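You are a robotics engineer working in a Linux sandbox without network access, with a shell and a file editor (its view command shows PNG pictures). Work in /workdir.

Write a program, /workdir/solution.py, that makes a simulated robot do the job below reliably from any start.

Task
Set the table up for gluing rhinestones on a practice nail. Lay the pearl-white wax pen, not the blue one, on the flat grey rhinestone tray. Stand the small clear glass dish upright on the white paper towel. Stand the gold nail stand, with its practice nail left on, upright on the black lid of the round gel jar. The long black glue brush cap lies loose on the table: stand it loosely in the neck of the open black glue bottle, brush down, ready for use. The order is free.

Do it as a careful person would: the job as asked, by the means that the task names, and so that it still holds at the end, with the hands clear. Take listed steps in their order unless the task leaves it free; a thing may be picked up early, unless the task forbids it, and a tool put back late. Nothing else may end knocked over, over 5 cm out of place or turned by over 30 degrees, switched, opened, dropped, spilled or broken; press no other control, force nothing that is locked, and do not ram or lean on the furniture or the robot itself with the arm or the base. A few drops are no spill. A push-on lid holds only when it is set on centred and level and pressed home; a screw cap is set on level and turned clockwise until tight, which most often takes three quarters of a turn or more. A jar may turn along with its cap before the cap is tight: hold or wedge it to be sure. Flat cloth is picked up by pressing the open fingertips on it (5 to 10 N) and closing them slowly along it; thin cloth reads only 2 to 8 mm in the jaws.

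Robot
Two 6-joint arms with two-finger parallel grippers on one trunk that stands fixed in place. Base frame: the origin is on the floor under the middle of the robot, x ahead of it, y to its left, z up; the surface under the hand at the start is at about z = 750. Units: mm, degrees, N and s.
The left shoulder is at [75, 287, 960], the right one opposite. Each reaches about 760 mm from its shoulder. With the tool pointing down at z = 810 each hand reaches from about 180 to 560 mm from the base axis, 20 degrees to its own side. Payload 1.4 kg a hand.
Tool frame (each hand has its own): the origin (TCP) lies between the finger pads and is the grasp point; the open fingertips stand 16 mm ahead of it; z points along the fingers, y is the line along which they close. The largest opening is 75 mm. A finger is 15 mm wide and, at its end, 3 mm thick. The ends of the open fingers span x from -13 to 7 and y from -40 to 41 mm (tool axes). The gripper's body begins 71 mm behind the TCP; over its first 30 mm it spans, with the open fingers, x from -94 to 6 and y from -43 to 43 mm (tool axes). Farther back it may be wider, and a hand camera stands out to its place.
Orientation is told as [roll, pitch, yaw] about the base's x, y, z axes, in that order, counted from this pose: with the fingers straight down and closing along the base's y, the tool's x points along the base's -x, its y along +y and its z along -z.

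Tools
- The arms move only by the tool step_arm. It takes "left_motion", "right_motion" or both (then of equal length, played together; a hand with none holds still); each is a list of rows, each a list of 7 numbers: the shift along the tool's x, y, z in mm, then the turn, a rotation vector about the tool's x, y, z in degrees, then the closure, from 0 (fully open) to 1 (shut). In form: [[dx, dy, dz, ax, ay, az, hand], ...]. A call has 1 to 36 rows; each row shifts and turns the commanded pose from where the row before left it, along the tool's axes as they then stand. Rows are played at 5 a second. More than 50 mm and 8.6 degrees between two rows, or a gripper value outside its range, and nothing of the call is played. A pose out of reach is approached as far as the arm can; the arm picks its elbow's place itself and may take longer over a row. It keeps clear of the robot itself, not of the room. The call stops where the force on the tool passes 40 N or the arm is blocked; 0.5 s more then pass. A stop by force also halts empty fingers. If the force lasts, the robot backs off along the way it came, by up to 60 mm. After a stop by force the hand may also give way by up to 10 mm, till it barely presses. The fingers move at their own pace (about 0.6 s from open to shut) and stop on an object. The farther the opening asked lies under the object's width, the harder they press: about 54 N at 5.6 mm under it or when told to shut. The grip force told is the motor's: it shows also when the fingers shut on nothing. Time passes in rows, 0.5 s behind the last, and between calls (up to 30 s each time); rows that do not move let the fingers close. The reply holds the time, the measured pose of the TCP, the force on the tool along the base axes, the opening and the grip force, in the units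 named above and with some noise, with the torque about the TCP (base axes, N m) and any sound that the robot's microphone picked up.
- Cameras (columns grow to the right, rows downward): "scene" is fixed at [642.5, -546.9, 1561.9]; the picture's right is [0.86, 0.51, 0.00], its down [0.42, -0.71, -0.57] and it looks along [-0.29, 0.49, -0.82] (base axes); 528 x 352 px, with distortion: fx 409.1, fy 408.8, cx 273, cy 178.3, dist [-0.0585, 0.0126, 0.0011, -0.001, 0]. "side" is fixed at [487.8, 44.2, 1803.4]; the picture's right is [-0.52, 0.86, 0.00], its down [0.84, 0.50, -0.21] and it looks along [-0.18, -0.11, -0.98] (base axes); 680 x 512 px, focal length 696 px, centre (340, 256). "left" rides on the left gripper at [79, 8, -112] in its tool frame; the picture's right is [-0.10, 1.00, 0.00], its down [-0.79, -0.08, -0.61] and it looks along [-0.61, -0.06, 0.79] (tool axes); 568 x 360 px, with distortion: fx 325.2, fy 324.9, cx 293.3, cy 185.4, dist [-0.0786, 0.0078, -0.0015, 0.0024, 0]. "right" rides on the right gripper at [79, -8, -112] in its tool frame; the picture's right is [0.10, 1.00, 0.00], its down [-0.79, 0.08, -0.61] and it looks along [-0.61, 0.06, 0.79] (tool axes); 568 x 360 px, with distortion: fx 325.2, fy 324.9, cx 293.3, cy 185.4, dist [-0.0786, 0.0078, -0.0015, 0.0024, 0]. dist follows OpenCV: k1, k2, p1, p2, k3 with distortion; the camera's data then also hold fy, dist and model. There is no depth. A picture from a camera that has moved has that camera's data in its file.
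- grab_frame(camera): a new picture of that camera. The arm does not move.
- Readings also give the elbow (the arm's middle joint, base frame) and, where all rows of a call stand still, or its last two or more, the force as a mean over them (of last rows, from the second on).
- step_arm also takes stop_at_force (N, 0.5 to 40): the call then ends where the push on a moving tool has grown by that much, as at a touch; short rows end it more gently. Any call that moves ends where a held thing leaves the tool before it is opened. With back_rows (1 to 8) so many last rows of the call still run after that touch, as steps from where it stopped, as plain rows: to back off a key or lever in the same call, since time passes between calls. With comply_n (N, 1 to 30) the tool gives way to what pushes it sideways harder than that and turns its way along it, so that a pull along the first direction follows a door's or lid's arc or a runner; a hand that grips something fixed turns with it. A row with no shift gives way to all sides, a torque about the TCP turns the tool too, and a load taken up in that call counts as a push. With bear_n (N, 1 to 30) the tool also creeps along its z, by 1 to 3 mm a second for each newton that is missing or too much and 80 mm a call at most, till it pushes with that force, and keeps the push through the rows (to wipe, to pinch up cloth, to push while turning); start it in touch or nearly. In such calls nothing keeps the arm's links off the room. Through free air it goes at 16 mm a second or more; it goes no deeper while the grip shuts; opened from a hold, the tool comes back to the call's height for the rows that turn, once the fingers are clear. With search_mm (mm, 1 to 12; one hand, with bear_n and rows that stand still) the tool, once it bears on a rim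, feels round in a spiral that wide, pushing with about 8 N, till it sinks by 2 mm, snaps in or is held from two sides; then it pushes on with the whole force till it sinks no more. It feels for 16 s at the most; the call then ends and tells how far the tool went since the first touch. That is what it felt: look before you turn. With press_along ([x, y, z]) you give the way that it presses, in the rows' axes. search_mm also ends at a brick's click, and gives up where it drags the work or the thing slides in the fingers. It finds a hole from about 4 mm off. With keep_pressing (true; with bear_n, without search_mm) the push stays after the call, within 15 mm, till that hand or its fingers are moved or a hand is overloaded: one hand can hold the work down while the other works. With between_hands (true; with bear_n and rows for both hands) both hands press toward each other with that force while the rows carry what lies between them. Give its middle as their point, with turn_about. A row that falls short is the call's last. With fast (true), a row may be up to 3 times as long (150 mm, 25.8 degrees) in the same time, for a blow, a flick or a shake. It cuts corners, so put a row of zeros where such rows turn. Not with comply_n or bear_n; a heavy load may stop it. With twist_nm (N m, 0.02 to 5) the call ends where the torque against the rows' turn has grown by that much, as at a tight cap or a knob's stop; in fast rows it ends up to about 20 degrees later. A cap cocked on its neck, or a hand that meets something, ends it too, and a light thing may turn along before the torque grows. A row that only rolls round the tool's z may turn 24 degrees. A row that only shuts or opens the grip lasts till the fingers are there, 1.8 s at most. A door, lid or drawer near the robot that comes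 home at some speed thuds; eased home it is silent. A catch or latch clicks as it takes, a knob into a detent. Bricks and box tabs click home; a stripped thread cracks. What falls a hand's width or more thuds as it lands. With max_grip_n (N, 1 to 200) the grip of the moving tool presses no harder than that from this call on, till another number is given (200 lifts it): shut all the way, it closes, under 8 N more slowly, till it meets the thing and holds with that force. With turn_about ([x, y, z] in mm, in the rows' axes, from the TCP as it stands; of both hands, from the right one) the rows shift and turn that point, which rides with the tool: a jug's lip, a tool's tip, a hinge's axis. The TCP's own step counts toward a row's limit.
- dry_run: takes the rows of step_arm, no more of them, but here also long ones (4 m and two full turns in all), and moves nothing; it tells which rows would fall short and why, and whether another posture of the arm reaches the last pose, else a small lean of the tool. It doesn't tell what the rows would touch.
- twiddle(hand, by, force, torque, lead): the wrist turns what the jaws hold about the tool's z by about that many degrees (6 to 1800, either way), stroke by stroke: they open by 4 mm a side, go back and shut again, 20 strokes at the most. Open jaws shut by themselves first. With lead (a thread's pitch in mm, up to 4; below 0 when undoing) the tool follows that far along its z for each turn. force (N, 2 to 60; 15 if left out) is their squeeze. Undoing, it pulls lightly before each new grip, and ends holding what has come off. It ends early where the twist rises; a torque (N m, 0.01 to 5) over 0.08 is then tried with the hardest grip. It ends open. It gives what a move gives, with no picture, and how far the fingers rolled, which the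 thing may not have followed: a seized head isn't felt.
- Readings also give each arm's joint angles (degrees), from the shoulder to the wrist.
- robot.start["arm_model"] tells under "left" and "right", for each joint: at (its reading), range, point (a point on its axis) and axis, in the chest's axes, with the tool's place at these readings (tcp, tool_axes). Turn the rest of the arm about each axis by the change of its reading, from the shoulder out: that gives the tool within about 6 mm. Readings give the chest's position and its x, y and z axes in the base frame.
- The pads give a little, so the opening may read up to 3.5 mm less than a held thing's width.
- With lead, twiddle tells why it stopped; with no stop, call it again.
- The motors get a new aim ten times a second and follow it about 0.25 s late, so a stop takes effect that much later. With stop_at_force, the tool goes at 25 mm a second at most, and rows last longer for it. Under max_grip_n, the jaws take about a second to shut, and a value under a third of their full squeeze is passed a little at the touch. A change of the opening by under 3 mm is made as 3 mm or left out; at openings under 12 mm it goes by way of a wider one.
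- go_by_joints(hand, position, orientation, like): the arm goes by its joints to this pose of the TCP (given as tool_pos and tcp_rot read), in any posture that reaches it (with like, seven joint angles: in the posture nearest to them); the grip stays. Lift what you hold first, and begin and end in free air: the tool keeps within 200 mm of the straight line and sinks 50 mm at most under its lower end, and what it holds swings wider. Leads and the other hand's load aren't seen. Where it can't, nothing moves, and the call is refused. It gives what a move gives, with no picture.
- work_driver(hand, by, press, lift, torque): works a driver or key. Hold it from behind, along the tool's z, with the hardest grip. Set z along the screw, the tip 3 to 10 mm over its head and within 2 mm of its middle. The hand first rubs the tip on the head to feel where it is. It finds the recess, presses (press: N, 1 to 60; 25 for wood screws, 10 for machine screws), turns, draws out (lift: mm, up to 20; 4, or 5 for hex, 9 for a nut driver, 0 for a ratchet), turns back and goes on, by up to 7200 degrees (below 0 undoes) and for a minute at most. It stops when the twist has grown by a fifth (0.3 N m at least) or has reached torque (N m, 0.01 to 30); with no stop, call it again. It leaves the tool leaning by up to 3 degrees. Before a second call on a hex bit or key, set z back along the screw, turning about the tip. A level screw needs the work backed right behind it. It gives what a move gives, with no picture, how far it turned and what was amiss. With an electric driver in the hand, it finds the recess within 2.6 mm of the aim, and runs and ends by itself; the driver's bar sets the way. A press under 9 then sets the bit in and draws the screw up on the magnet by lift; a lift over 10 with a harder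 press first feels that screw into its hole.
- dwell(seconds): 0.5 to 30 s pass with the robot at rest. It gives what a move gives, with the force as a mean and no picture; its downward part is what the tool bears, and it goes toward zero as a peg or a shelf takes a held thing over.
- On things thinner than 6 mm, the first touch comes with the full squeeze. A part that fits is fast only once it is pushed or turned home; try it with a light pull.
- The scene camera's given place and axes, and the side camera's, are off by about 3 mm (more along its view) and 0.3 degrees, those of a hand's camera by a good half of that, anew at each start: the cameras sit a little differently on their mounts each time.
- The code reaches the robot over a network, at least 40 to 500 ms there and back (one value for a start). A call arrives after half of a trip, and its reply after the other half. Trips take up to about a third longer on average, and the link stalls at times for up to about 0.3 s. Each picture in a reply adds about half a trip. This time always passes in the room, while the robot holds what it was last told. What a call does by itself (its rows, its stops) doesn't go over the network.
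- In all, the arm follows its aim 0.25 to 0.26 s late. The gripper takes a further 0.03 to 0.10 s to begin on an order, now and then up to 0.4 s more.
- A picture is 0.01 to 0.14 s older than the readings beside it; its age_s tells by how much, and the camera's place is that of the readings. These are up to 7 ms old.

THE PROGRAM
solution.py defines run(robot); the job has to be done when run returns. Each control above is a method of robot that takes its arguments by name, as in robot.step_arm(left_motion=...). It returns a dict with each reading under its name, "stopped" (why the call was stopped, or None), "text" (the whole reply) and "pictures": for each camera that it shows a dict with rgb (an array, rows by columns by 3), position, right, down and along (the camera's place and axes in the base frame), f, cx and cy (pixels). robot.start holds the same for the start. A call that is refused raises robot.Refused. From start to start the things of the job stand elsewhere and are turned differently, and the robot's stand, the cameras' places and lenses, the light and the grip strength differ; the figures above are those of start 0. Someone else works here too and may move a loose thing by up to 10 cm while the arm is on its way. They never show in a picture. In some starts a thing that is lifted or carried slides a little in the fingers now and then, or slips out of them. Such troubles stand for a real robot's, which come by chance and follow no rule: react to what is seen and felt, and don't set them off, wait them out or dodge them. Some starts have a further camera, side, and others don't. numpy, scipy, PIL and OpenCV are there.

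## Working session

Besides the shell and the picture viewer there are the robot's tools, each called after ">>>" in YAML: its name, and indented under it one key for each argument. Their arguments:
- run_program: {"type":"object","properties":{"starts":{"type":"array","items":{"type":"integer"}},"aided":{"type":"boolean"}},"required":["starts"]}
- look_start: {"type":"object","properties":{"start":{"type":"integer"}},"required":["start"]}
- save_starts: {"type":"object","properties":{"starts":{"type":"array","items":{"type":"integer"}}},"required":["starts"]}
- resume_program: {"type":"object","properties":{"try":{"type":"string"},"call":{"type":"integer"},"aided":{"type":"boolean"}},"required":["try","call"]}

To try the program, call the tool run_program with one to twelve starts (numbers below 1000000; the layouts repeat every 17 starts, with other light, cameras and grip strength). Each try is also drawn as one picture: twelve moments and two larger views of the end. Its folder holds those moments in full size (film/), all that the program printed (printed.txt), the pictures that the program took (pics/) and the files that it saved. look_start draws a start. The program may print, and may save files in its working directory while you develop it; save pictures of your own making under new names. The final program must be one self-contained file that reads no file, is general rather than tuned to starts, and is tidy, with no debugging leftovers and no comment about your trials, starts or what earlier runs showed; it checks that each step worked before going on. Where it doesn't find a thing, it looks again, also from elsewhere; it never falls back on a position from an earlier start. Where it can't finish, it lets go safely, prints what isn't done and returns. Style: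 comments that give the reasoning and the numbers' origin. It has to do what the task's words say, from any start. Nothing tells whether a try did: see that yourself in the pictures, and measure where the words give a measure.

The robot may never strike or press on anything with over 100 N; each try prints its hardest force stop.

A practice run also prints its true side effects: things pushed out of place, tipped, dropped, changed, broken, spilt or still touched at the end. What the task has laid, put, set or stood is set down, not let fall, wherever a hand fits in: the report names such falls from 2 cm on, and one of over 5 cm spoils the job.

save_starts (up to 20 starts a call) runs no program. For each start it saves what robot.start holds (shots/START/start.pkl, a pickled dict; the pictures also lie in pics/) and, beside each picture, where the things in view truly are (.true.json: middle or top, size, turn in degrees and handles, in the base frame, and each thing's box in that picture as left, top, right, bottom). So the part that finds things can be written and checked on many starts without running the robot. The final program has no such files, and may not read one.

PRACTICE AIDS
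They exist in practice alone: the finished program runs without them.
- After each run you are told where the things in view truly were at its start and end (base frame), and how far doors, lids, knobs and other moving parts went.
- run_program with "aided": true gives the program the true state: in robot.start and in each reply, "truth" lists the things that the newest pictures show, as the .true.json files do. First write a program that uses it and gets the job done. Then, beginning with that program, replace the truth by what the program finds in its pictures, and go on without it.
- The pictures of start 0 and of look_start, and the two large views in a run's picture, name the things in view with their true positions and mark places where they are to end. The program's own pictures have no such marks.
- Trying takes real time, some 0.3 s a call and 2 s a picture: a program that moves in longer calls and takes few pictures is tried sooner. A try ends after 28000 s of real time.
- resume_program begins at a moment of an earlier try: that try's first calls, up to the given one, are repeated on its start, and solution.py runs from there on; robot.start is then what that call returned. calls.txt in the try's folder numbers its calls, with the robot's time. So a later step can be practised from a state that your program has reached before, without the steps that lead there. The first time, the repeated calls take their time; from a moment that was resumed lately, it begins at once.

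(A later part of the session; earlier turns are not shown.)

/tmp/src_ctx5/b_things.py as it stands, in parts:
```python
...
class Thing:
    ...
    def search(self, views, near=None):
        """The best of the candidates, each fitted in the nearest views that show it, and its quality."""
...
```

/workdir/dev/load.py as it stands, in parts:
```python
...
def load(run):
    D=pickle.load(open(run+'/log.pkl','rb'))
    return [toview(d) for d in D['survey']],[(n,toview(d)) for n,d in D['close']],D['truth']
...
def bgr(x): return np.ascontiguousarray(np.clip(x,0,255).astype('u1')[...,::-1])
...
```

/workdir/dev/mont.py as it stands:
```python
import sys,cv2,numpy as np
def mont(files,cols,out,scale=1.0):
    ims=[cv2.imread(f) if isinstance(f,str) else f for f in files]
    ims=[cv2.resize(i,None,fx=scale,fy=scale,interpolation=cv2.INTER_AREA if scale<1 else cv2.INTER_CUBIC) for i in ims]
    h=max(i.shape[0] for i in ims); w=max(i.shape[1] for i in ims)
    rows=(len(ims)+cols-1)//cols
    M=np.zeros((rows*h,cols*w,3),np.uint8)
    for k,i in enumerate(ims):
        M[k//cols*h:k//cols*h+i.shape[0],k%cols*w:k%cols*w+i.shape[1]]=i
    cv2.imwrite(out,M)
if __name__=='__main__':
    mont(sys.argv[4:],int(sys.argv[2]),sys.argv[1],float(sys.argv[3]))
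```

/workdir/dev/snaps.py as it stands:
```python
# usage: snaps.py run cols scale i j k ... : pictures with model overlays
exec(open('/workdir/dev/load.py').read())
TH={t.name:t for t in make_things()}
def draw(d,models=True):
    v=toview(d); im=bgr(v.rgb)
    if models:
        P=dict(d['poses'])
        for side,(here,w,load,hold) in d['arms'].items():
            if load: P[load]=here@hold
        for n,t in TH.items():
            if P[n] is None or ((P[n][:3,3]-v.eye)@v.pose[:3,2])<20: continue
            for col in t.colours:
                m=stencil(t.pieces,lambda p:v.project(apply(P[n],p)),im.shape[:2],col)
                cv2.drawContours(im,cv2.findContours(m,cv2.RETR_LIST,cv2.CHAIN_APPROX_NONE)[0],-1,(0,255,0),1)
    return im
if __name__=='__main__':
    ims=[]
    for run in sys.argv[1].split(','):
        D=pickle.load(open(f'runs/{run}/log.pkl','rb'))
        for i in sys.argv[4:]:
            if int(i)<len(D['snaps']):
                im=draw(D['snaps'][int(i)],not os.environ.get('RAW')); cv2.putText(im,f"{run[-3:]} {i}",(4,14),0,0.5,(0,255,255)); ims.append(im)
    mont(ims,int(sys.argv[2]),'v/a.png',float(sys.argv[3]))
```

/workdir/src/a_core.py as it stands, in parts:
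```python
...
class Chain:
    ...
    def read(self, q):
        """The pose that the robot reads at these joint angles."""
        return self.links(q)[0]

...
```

```bash
cd /workdir; awk '/holder/{f=1} f' runs/024_start2017/notes.txt | grep -v '   land\|candidate\|  bottle' | sed "s/np.float64//; s/  */ /g" | cut -c1-110 | head -112; python dev/snaps.py 024_start2017 3 1 49 50 72
```

```text
[536|95] holder left -45
[536|95] lookout [ 65.0 40.0 0.0]
[543|96] confirm cap [-0.0 -0.1 0.0 0.0 0.0 -0.1] 0.68
[546|97] confirm cap [ 0.4 0.2 0.0 0.0 0.0 0.0] 0.76
[553|97] landed 2.00 [ 0.3 -0.7 2.0 -0.4 0.1 -0.1]
[557|98] confirm cap [ 0.1 0.1 0.0 0.0 0.0 -0.3] 0.40
[560|98] width 17.60
[567|98] hold [ 1.8 -3.0 0.1 0.0 0.0 0.0] 0.50
[573|100] confirm bottle [ 0.1 -0.5 0.0 0.0 0.0 0.0] 0.82
[576|100] swing [-3.5 3.5 -0.0 9.5 9.5 -0.1] 0.45
[576|100] swing [ 0.1 -0.1 0.9 -0.1 -0.1 0.0] 0.59
[577|100] hold [ 1.9 -1.9 3.2 0.0 0.0 0.0] 0.41
[577|102] gauge [-1.5 1.7 -0.2 0.3 -0.2 -0.0] 0.42 bottle [ 510.5 -134.7 750.0]
[577|102] rim [ 10.4 -9.7 -12.4 -9.5 -9.3 0.1]
[579|102] swing [-0.2 0.2 -1.9 0.0 0.0 -0.0] 0.49
[579|102] swing [ 0.0 -0.0 -1.8 0.1 0.1 -0.0] 0.48
[580|102] hold [ 0.3 -0.3 0.3 0.0 0.0 0.0] 0.39
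[580|104] gauge [-0.0 0.6 -0.1 -0.2 0.1 0.0] 0.40 bottle [ 510.5 -134.4 750.0]
[580|104] rim [ 4.8 -4.5 -5.9 -6.6 -7.1 -0.2]
[582|104] swing [ 0.3 -0.3 -1.9 -0.2 -0.2 0.0] 0.52
[582|104] swing [-0.0 0.0 -1.8 0.0 0.0 -0.0] 0.51
[583|104] hold [ 0.2 -0.2 -0.1 0.0 0.0 0.0] 0.41
[583|106] gauge [ 0.5 0.9 2.5 -0.2 0.1 0.0] 0.40 bottle [ 510.9 -134.3 750.0]
[583|106] rim [ 0.9 -1.2 -6.5 -4.1 -4.6 -0.1]
[585|106] swing [ 0.1 -0.1 -4.2 0.0 0.0 -0.0] 0.50
[585|106] swing [-0.1 0.1 -4.1 0.0 0.0 -0.0] 0.50
[586|106] hold [-0.3 0.1 0.1 0.0 0.0 0.0] 0.44
[586|108] gauge [ 0.8 0.2 0.8 -0.1 0.1 0.0] 0.42 bottle [ 511.0 -134.3 750.0]
[586|108] rim [-0.3 -0.3 -5.8 -3.0 -3.5 0.0]
[588|108] swing [-0.2 0.2 -4.7 0.0 0.0 -0.0] 0.48
[588|108] swing [ 0.0 -0.0 -4.9 -0.0 -0.0 0.0] 0.47
[589|108] hold [-0.6 0.9 -0.4 0.0 0.0 0.0] 0.45
[589|110] gauge [ 1.0 -0.5 1.5 0.0 -0.1 0.0] 0.41 bottle [ 510.7 -134.4 750.0]
[589|110] rim [-0.5 -0.1 -5.3 -2.1 -2.4 0.1]
[591|110] swing [-0.0 0.0 -5.9 -0.0 -0.0 0.0] 0.45
[591|110] swing [-0.0 0.0 -5.9 0.0 0.0 -0.0] 0.45
[592|110] hold [ 0.1 -0.2 0.1 0.0 0.0 0.0] 0.49
[592|112] gauge [ 0.7 1.0 -0.9 0.1 0.1 -0.0] 0.41 bottle [ 510.9 -134.3 750.0]
[592|112] rim [-0.8 0.3 -2.8 -1.6 -1.7 0.1]
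[601|112] swing [-0.2 0.2 -5.3 -0.0 -0.0 0.0] 0.42
[601|112] swing [ 0.0 -0.0 -5.3 -0.1 -0.1 0.0] 0.42
[602|112] hold [ 0.1 -0.1 0.0 0.0 0.0 0.0] 0.52
[602|114] gauge [-0.0 0.2 -2.1 -0.0 0.0 -0.0] 0.41 bottle [ 511.0 -133.8 750.0]
[602|114] inside [ 0.9 0.4 2.9 0.1 -0.0 0.2]
[610|114] hold [ 0.1 -0.2 0.4 0.0 0.0 0.0] 0.52
[610|116] gauge [-0.5 0.0 -0.6 0.3 0.3 -0.0] 0.48 bottle [ 510.8 -134.1 750.0]
[610|116] rim [ 0.8 -0.3 -7.7 -0.1 -0.3 -0.1]
[613|116] hold [ 0.9 -1.0 1.0 0.0 0.0 0.0] 0.63
[613|118] gauge [-1.7 0.7 -0.8 0.1 0.1 -0.0] 0.51 bottle [ 510.7 -134.1 750.0]
[613|118] rim [ 0.9 -0.1 -3.0 -0.2 -0.3 -0.1]
[616|118] hold [ 1.0 -0.9 1.0 0.0 0.0 0.0] 0.58
[616|120] gauge [-0.7 0.9 1.6 -0.2 0.1 0.0] 0.43 bottle [ 510.9 -134.0 750.0]
[616|120] rim [ 0.7 -0.2 -2.0 -0.1 -0.4 -0.1]
[619|120] hold [ 0.4 -0.5 0.4 0.0 0.0 0.0] 0.61
[619|122] gauge [-0.6 0.6 1.6 0.4 0.1 -0.0] 0.45 bottle [ 510.6 -134.1 750.0]
[619|122] rim [ 0.3 -0.5 -1.3 -0.4 -0.5 -0.1]
[622|122] hold [ 0.7 -0.7 0.6 0.0 0.0 0.0] 0.53
[622|124] gauge [-0.0 0.5 2.1 -0.2 -0.3 -0.0] 0.39 bottle [ 511.6 -135.4 750.0]
[622|124] rim [ 0.3 -0.3 -2.2 -0.0 0.4 0.1]
[628|124] hold [ 1.0 -1.0 0.7 0.0 0.0 0.0] 0.54
[628|126] gauge [-0.6 1.0 1.9 0.3 0.2 -0.0] 0.40 bottle [ 512.9 -136.4 750.0]
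[628|126] rim [ 0.4 -0.4 -2.8 0.2 0.4 0.1]
[631|126] hold [ 0.2 -0.4 0.4 0.0 0.0 0.0] 0.53
[631|128] gauge [ 0.5 0.7 1.9 -0.1 -0.1 0.0] 0.42 bottle [ 513.0 -136.7 750.0]
[631|128] rim [ 0.4 -0.4 -3.3 0.4 0.5 0.2]
[634|128] hold [ 0.0 0.1 -0.1 0.0 0.0 0.0] 0.51
[634|130] gauge [ 0.2 -0.1 2.1 0.0 -0.2 0.0] 0.39 bottle [ 513.3 -136.9 750.0]
[634|130] rim [ 0.3 -0.5 -3.2 0.4 0.8 0.1]
[637|130] hold [-0.0 -0.1 -0.1 0.0 0.0 0.0] 0.51
[637|132] gauge [-0.5 -0.3 2.6 0.2 0.2 -0.0] 0.46 bottle [ 514.5 -138.6 750.0]
[637|132] rim [ 0.5 -0.8 -2.8 0.5 0.5 0.0]
[640|132] hold [-0.0 0.1 0.1 0.0 0.0 0.0] 0.52
[640|134] gauge [ 0.6 0.3 2.3 -0.0 0.1 -0.0] 0.40 bottle [ 514.5 -138.8 750.0]
[640|134] rim [ 0.2 -0.9 -3.1 0.5 0.4 0.0]
[643|134] hold [-0.3 0.3 -0.4 0.0 0.0 0.0] 0.50
[643|136] gauge [ 0.7 0.2 2.6 0.2 0.0 -0.0] 0.42 bottle [ 514.9 -139.2 750.0]
[643|136] rim [ 0.3 -1.0 -2.9 0.3 0.4 0.1]
[646|136] hold [-0.2 0.3 -0.2 0.0 0.0 0.0] 0.51
[646|138] gauge [-0.1 -0.3 2.7 0.2 0.2 -0.0] 0.45 bottle [ 514.9 -139.4 750.0]
[646|138] rim [ 0.4 -1.1 -2.6 0.1 0.2 0.1]
[649|138] hold [-0.2 0.2 0.1 0.0 0.0 0.0] 0.51
[649|140] gauge [ 0.2 0.0 2.4 -0.4 -0.1 0.0] 0.42 bottle [ 516.2 -140.5 750.0]
[649|140] rim [ 0.4 -0.8 -2.7 0.6 0.5 0.1]
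[652|140] hold [-0.0 -0.0 -0.1 0.0 0.0 0.0] 0.52
[652|142] gauge [-0.1 0.1 2.5 0.3 0.0 -0.0] 0.41 bottle [ 516.1 -141.0 750.0]
[652|142] rim [ 0.4 -0.9 -2.6 0.4 0.4 0.1]
[655|142] hold [ 0.2 -0.1 0.1 0.0 0.0 0.0] 0.53
[655|144] gauge [-0.1 0.3 2.6 -0.2 0.0 0.0] 0.41 bottle [ 516.6 -141.8 750.0]
[655|144] rim [ 0.4 -0.8 -2.5 0.5 0.3 0.1]
[658|144] hold [ 0.1 -0.1 0.1 0.0 0.0 0.0] 0.53
[658|146] gauge [-0.2 -0.2 2.4 0.3 0.3 -0.0] 0.45 bottle [ 518.0 -143.3 750.0]
[658|146] rim [ 0.6 -0.8 -3.0 0.4 0.2 0.1]
[661|146] hold [-0.4 0.2 -0.1 0.0 0.0 0.0] 0.54
[661|148] gauge [ 0.5 -0.2 2.9 -0.0 -0.0 0.0] 0.40 bottle [ 518.1 -143.4 750.0]
[661|148] rim [ 0.5 -0.7 -2.5 0.3 0.1 0.0]
[664|148] hold [ 0.0 0.1 -0.0 0.0 0.0 0.0] 0.51
[664|150] gauge [-0.1 0.1 2.5 0.1 -0.2 0.0] 0.42 bottle [ 518.2 -143.8 750.0]
[740|168] confirm bottle [ 1.8 -4.6 0.0 0.0 0.0 0.0] 0.60
[740|168] confirm jar [-0.2 0.0 0.0 0.0 0.0 0.0] 0.61
[740|168] confirm towel [-0.0 0.3 0.0 0.0 0.0 0.2] 0.70
[740|168] confirm tray [-0.8 -0.2 0.0 0.0 0.0 0.0] 0.63
[740|168] in place dish [ 0.0 0.0 0.0 0.0 0.0 0.0] 5.75
[740|168] in place pen [ 0.5 -0.4 0.0 0.0 0.0 -0.2] 0.64
[740|168] in place stand [ 8.2 -1.8 0.0 0.0 0.0 0.0] 0.00
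[740|168] confirm stand [ 0.2 -0.8 0.0 0.0 0.0 0.0] 0.72
[740|168] in place cap [ 0.0 0.1 1.9 0.0 -0.1 0.0] 0.53
[740|168] stock ['stand'] {'pen': [451.0, 146.0, 763.0], 'tray': [450.0, 146.0, 750.0], 'dish': [568.0, 116.0,
[740|168] plan stand ((3.006508823808869), 'right', array([-14.9, 16.0, 0.0]))
[747|169] confirm stand [-0.3 0.4 0.0 0.0 0.0 0.0] 0.79
[750|170] confirm stand [-0.4 0.1 0.0 0.0 0.0 0.0] 0.79
[757|170] landed -1.00 [ 0.1 -0.1 -1.0 -0.0 0.2 -0.1]
[761|171] confirm stand [-0.4 0.2 0.0 0.0 0.0 0.0] 0.78
```

View /workdir/v/a.png

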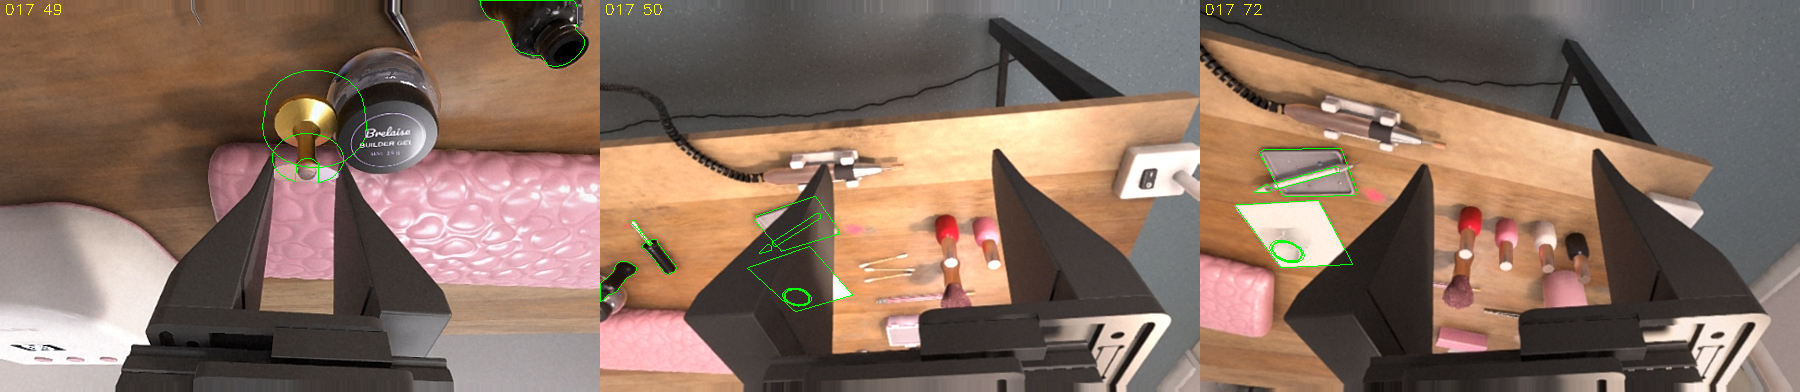

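```bash
cd /workdir; python - <<'E'
import glob,re
out={}
for f in sorted(glob.glob('runs/01[6-9]*/notes.txt')+glob.glob('runs/02*/notes.txt')):
    name=None
    for l in open(f):
        m=re.search(r'\] plan (\w+)',l)
        if m: name=m[1]
        m=re.search(r'set down (\S+)',l)
        if m: out.setdefault(name,[]).append((float(m[1]),f[5:8]+'/'+f[14:-10]))
for n,v in out.items(): print(n,len(v),[x for x in sorted(v) if x[0]>2 or x[0]<-4])
E
grep -c STOPPED runs/0[12]*/notes.txt | grep -v ':0'; python - <<'E'
import pickle,numpy as np
exec(open('/workdir/dev/load.py').read())
D=pickle.load(open('/workdir/runs/024_start2017/log.pkl','rb'))
for k in list(range(286,304))+list(range(397,403)):
    n,kw,r=D['log'][k]; t={x['name']:x for x in r.get('truth') or []}
    print(k,n[:4],len(kw.get('right_motion',[])),r.get('clock'),r.get('right_tool_pos'),r.get('right_width'),r.get('right_grasp_force'),[t[x]['middle'] for x in ('gold nail stand','gel jar lid') if x in t])
E
```

```text
pen 37 [(5.55, '021/1000'), (5.83, '017/48')]
dish 37 []
stand 38 [(2.81, '019/59'), (4.94, '017/49'), (5.63, '023/2017'), (19.62, '017/43')]
cap 43 []
runs/024_start2017/notes.txt:1Traceback (most recent call last):
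  File "<stdin>", line 6, in <module>
KeyError: 'middle'
```

```bash
cd /workdir; python - <<'E'
import pickle,numpy as np
exec(open('/workdir/dev/load.py').read())
for run,ks in (('024_start2017',list(range(286,306))+list(range(398,403))),):
  D=pickle.load(open(f'/workdir/runs/{run}/log.pkl','rb')); print(D['truth']['gold nail stand'])
  for k in ks:
    n,kw,r=D['log'][k]; t={x['name']:x for x in r.get('truth') or []}
    print(k,n[:4],len(kw.get('right_motion',[])),r.get('clock'),r.get('right_tool_pos'),r.get('right_width'),r.get('right_grasp_force'),[list(t[x].values())[1] for x in ('gold nail stand','gel jar lid') if x in t])
E
grep -n -B12 -A2 'set down 19' runs/017_start43/notes.txt | cut -c1-110
```

```text
{'name': 'gold nail stand', 'centre': [560.0, -200.0, 813.0], 'size': [32.0, 32.0, 36.0], 'yaw': 164.0, 'tilt': 0, 'foot_top_z': [795.0, 831.0]}
286 step 3 507.9 [502.3, -382.1, 779.7] 30.5 19.8 [[500.0, -371.0, 768.0], [546.0, -234.0, 789.0]]
287 step 4 509.4 [502.2, -382.1, 779.7] 30.5 19.3 [[500.0, -371.0, 768.0], [546.0, -234.0, 789.0]]
288 step 2 510.4 [502.2, -382.1, 779.7] 30.5 19.5 [[500.0, -371.0, 768.0], [546.0, -234.0, 789.0]]
289 grab 0 None None None None [[500.0, -371.0, 768.0], [546.0, -234.0, 789.0]]
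290 step 4 512.5 [501.5, -381.5, 796.6] 30.5 20.0 [[499.0, -371.0, 784.0], [546.0, -234.0, 789.0]]
291 step 24 518.0 [550.4, -237.2, 845.7] 28.9 19.9 [[546.0, -241.0, 809.0], [555.0, -202.0, 789.0]]
292 step 3 519.2 [549.7, -234.7, 843.2] 28.9 20.2 [[545.0, -238.0, 804.0], [556.0, -199.0, 789.0]]
293 step 2 520.2 [549.7, -234.6, 843.3] 28.9 19.7 [[545.0, -238.0, 805.0], [556.0, -199.0, 789.0]]
294 grab 0 None None None None [[545.0, -238.0, 805.0], [556.0, -199.0, 789.0]]
295 step 0 521.8 [549.7, -234.5, 843.3] 28.9 20.2 [[545.0, -238.0, 805.0], [556.0, -199.0, 789.0]]
296 step 0 522.9 [549.7, -234.5, 843.4] 28.9 19.9 [[545.0, -238.0, 805.0], [556.0, -199.0, 789.0]]
297 step 0 524.1 [549.7, -234.4, 843.5] 28.9 19.8 [[545.0, -238.0, 805.0], [556.0, -199.0, 789.0]]
298 step 0 525.1 [549.7, -234.4, 843.5] 28.9 19.6 [[545.0, -238.0, 805.0], [556.0, -199.0, 789.0]]
299 step 0 526.3 [549.7, -234.3, 843.6] 28.9 20.5 [[545.0, -238.0, 805.0], [556.0, -199.0, 789.0]]
300 step 2 527.5 [548.1, -234.2, 848.4] 28.9 19.4 [[544.0, -238.0, 809.0], [556.0, -199.0, 789.0]]
301 step 22 532.6 [504.5, -377.6, 810.2] 28.9 19.5 [[503.0, -367.0, 770.0], [556.0, -199.0, 789.0]]
302 step 3 533.8 [504.2, -379.3, 808.2] 28.9 19.8 [[503.0, -368.0, 768.0], [556.0, -199.0, 789.0]]
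303 step 3 535.0 [504.2, -379.5, 807.8] 28.9 20.0 [[503.0, -368.0, 768.0], [556.0, -199.0, 789.0]]
304 step 3 536.3 [504.4, -378.6, 806.7] 28.9 20.2 [[503.0, -368.0, 768.0], [556.0, -199.0, 789.0]]
305 step 3 537.5 [503.9, -379.5, 806.7] 28.9 20.2 [[503.0, -368.0, 768.0], [556.0, -199.0, 789.0]]
398 step 2 679.8 [500.9, -379.2, 784.0] 30.5 20.3 [[503.0, -369.0, 768.0], [556.0, -199.0, 789.0]]
399 grab 0 None None None None [[503.0, -369.0, 768.0], [556.0, -199.0, 789.0]]
400 step 4 682.7 [501.3, -379.5, 805.1] 11.3 20.9 [[505.0, -370.0, 768.0], [556.0, -199.0, 789.0]]
401 step 0 683.8 [500.8, -379.0, 804.3] 11.1 20.4 [[504.0, -370.0, 768.0], [556.0, -199.0, 789.0]]
402 step 0 684.8 [500.8, -379.0, 804.3] 11.1 20.2 [[504.0, -370.0, 768.0], [556.0, -199.0, 789.0]]
89-[172|12]    land 0.50 [-0.8  0.0 -0.5  0.0 -0.1  0.1]
90-[173|12]    land 0.30 [-0.8 -0.1 -0.3  0.0 -0.1  0.1]
91-[174|12]    land 0.30 [-0.8 -0.1 -0.3  0.0 -0.1  0.1]
92-[174|12] landed 0.30 [ 0.8  0.1  0.3 -0.0  0.1 -0.1]
93-[178|13] confirm stand [-0.4  0.0  0.0  0.0  0.0  0.0] 0.88
94-[181|13] width 30.40
95-[186|14] confirm jar [ 0.7  0.6  0.0  0.0  0.0  0.0] 0.66
96-[187|14]    land 22.61 [ -3.9  -0.3 -22.6  -0.1   0.6   0.2]
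97-[188|14]    land 20.02 [ -2.7  -0.2 -20.0  -0.1   0.6   0.2]
98-[189|14]    land 19.82 [ -2.9  -0.2 -19.8  -0.2   0.8   0.1]
99-[190|14]    land 19.63 [ -2.9  -0.3 -19.6  -0.2   0.8   0.1]
100-[191|14]    land 19.62 [ -3.0  -0.5 -19.6  -0.2   1.0   0.1]
101:[191|14] set down 19.62 [ 3.0  0.5 19.6  0.2 -1.0 -0.1]
102-[198|15] in place stand [ 3.6  0.2  0.0  0.0  0.0  0.0] 0.72
103-[203|15] plan cap 3.59 right [-0.7  8.0 -0.0] [-130.0   -0.0 -180.0]
```

```bash
cd /workdir; python - <<'E'
exec(open('/workdir/dev/load.py').read())
ims=[]
for run,ks in (('024_start2017',(47,48,49,71)),('017_start43',(12,13)),('024_start2034',(48,49))):
    D=pickle.load(open(f'runs/{run}/log.pkl','rb'))
    for k in ks:
        d=D['snaps'][k]; im=bgr(d['rgb'][60:260,230:390]); im=cv2.resize(im,None,fx=2.8,fy=2.8,interpolation=cv2.INTER_CUBIC)
        cv2.putText(im,f"{run[-4:]} {k} w{d['opening']:.1f}",(4,14),0,0.5,(0,255,255)); ims.append(im)
mont(ims,4,'v/a.png')
E
```

```text
(no output)
```

View /workdir/v/a.png

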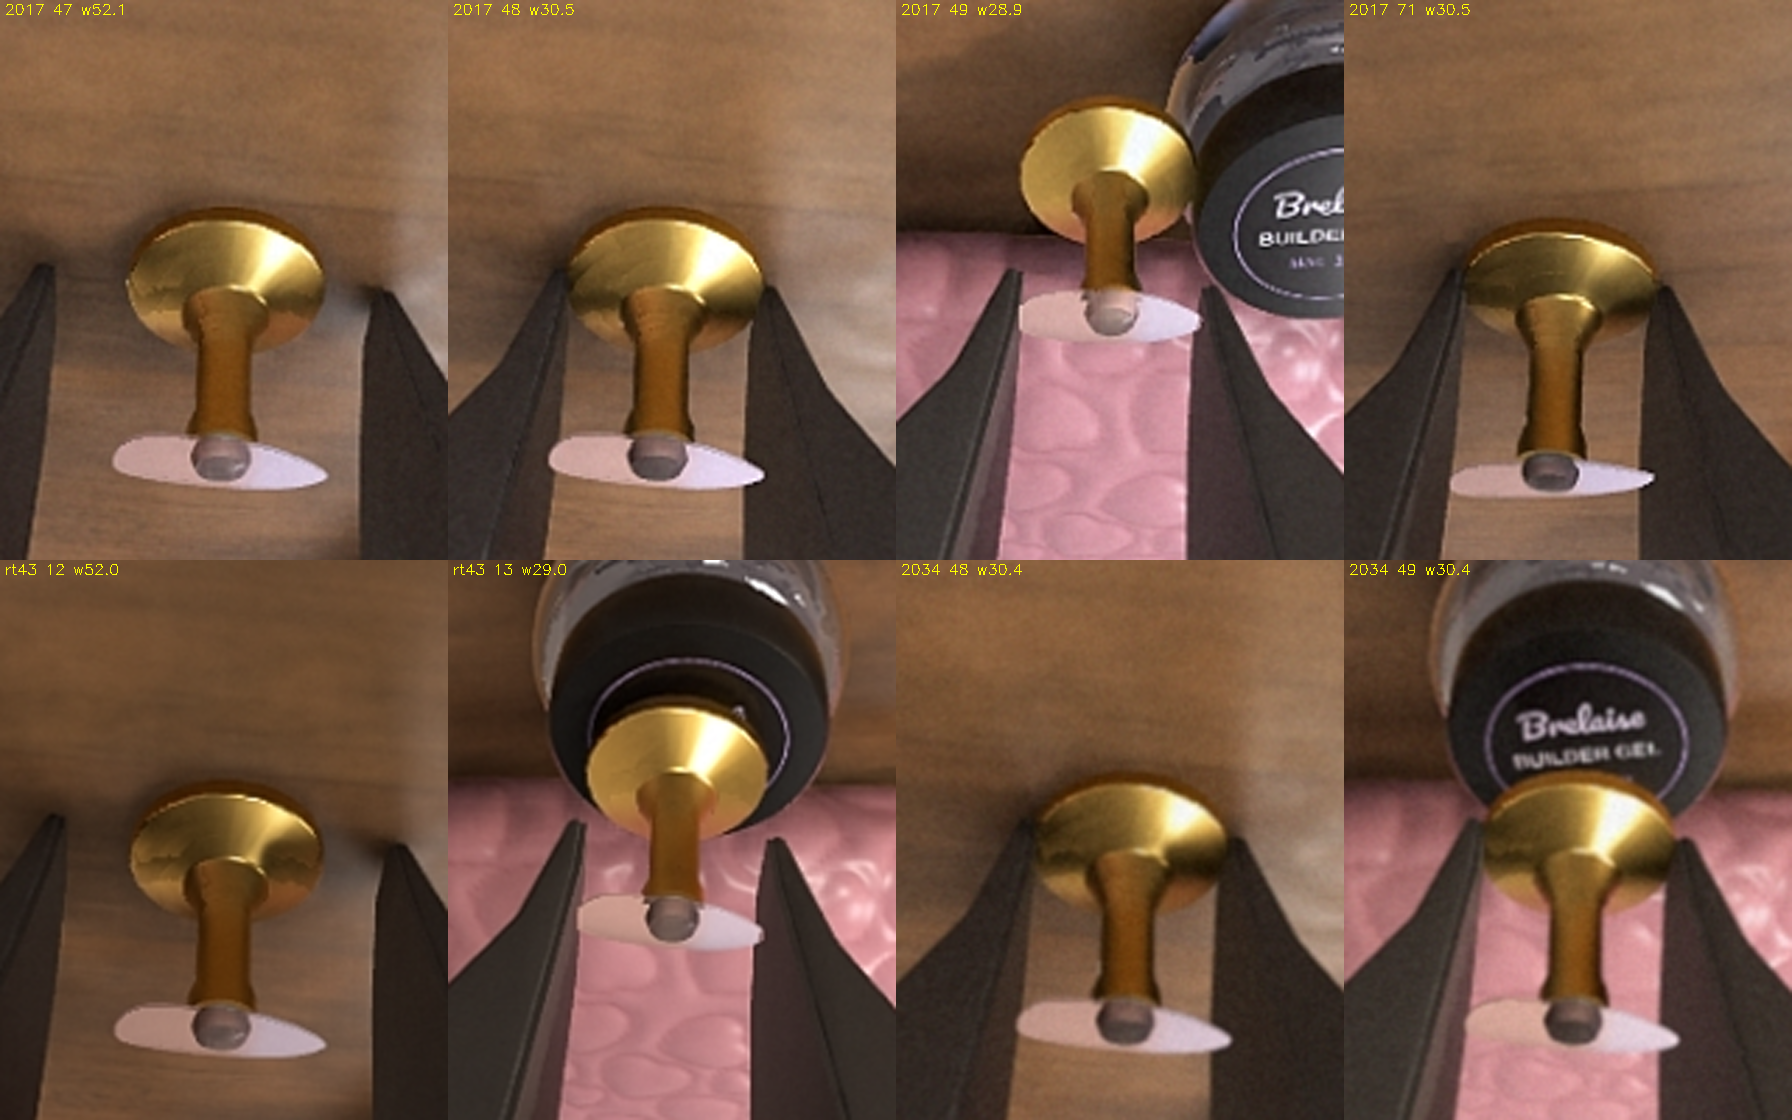

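```bash
cd /workdir; ls; ls runs | tail -5; wc -l src/*.py solution.py; cat build.sh
```

```text
build.sh
dev
pics
runs
shots
solution.py
src
start0
v
023_start2017
024_start1000
024_start2017
024_start2032
024_start2034
   463 src/a_core.py
   300 src/b_things.py
   220 src/c_arm.py
   525 src/d_job.py
    25 src/e_run.py
  1512 solution.py
  3045 total
#!/bin/bash
# usage: build.sh [experiment file]; without one, the final program
cd /workdir
if [ -n "$1" ]; then cat src/*.py dev/harness.py "$1" > solution.py; else cat src/*.py | grep -v '^ *\(note\|snap\)(' > solution.py; fi
python -m py_compile solution.py && wc -l solution.py; rm -rf __pycache__
```

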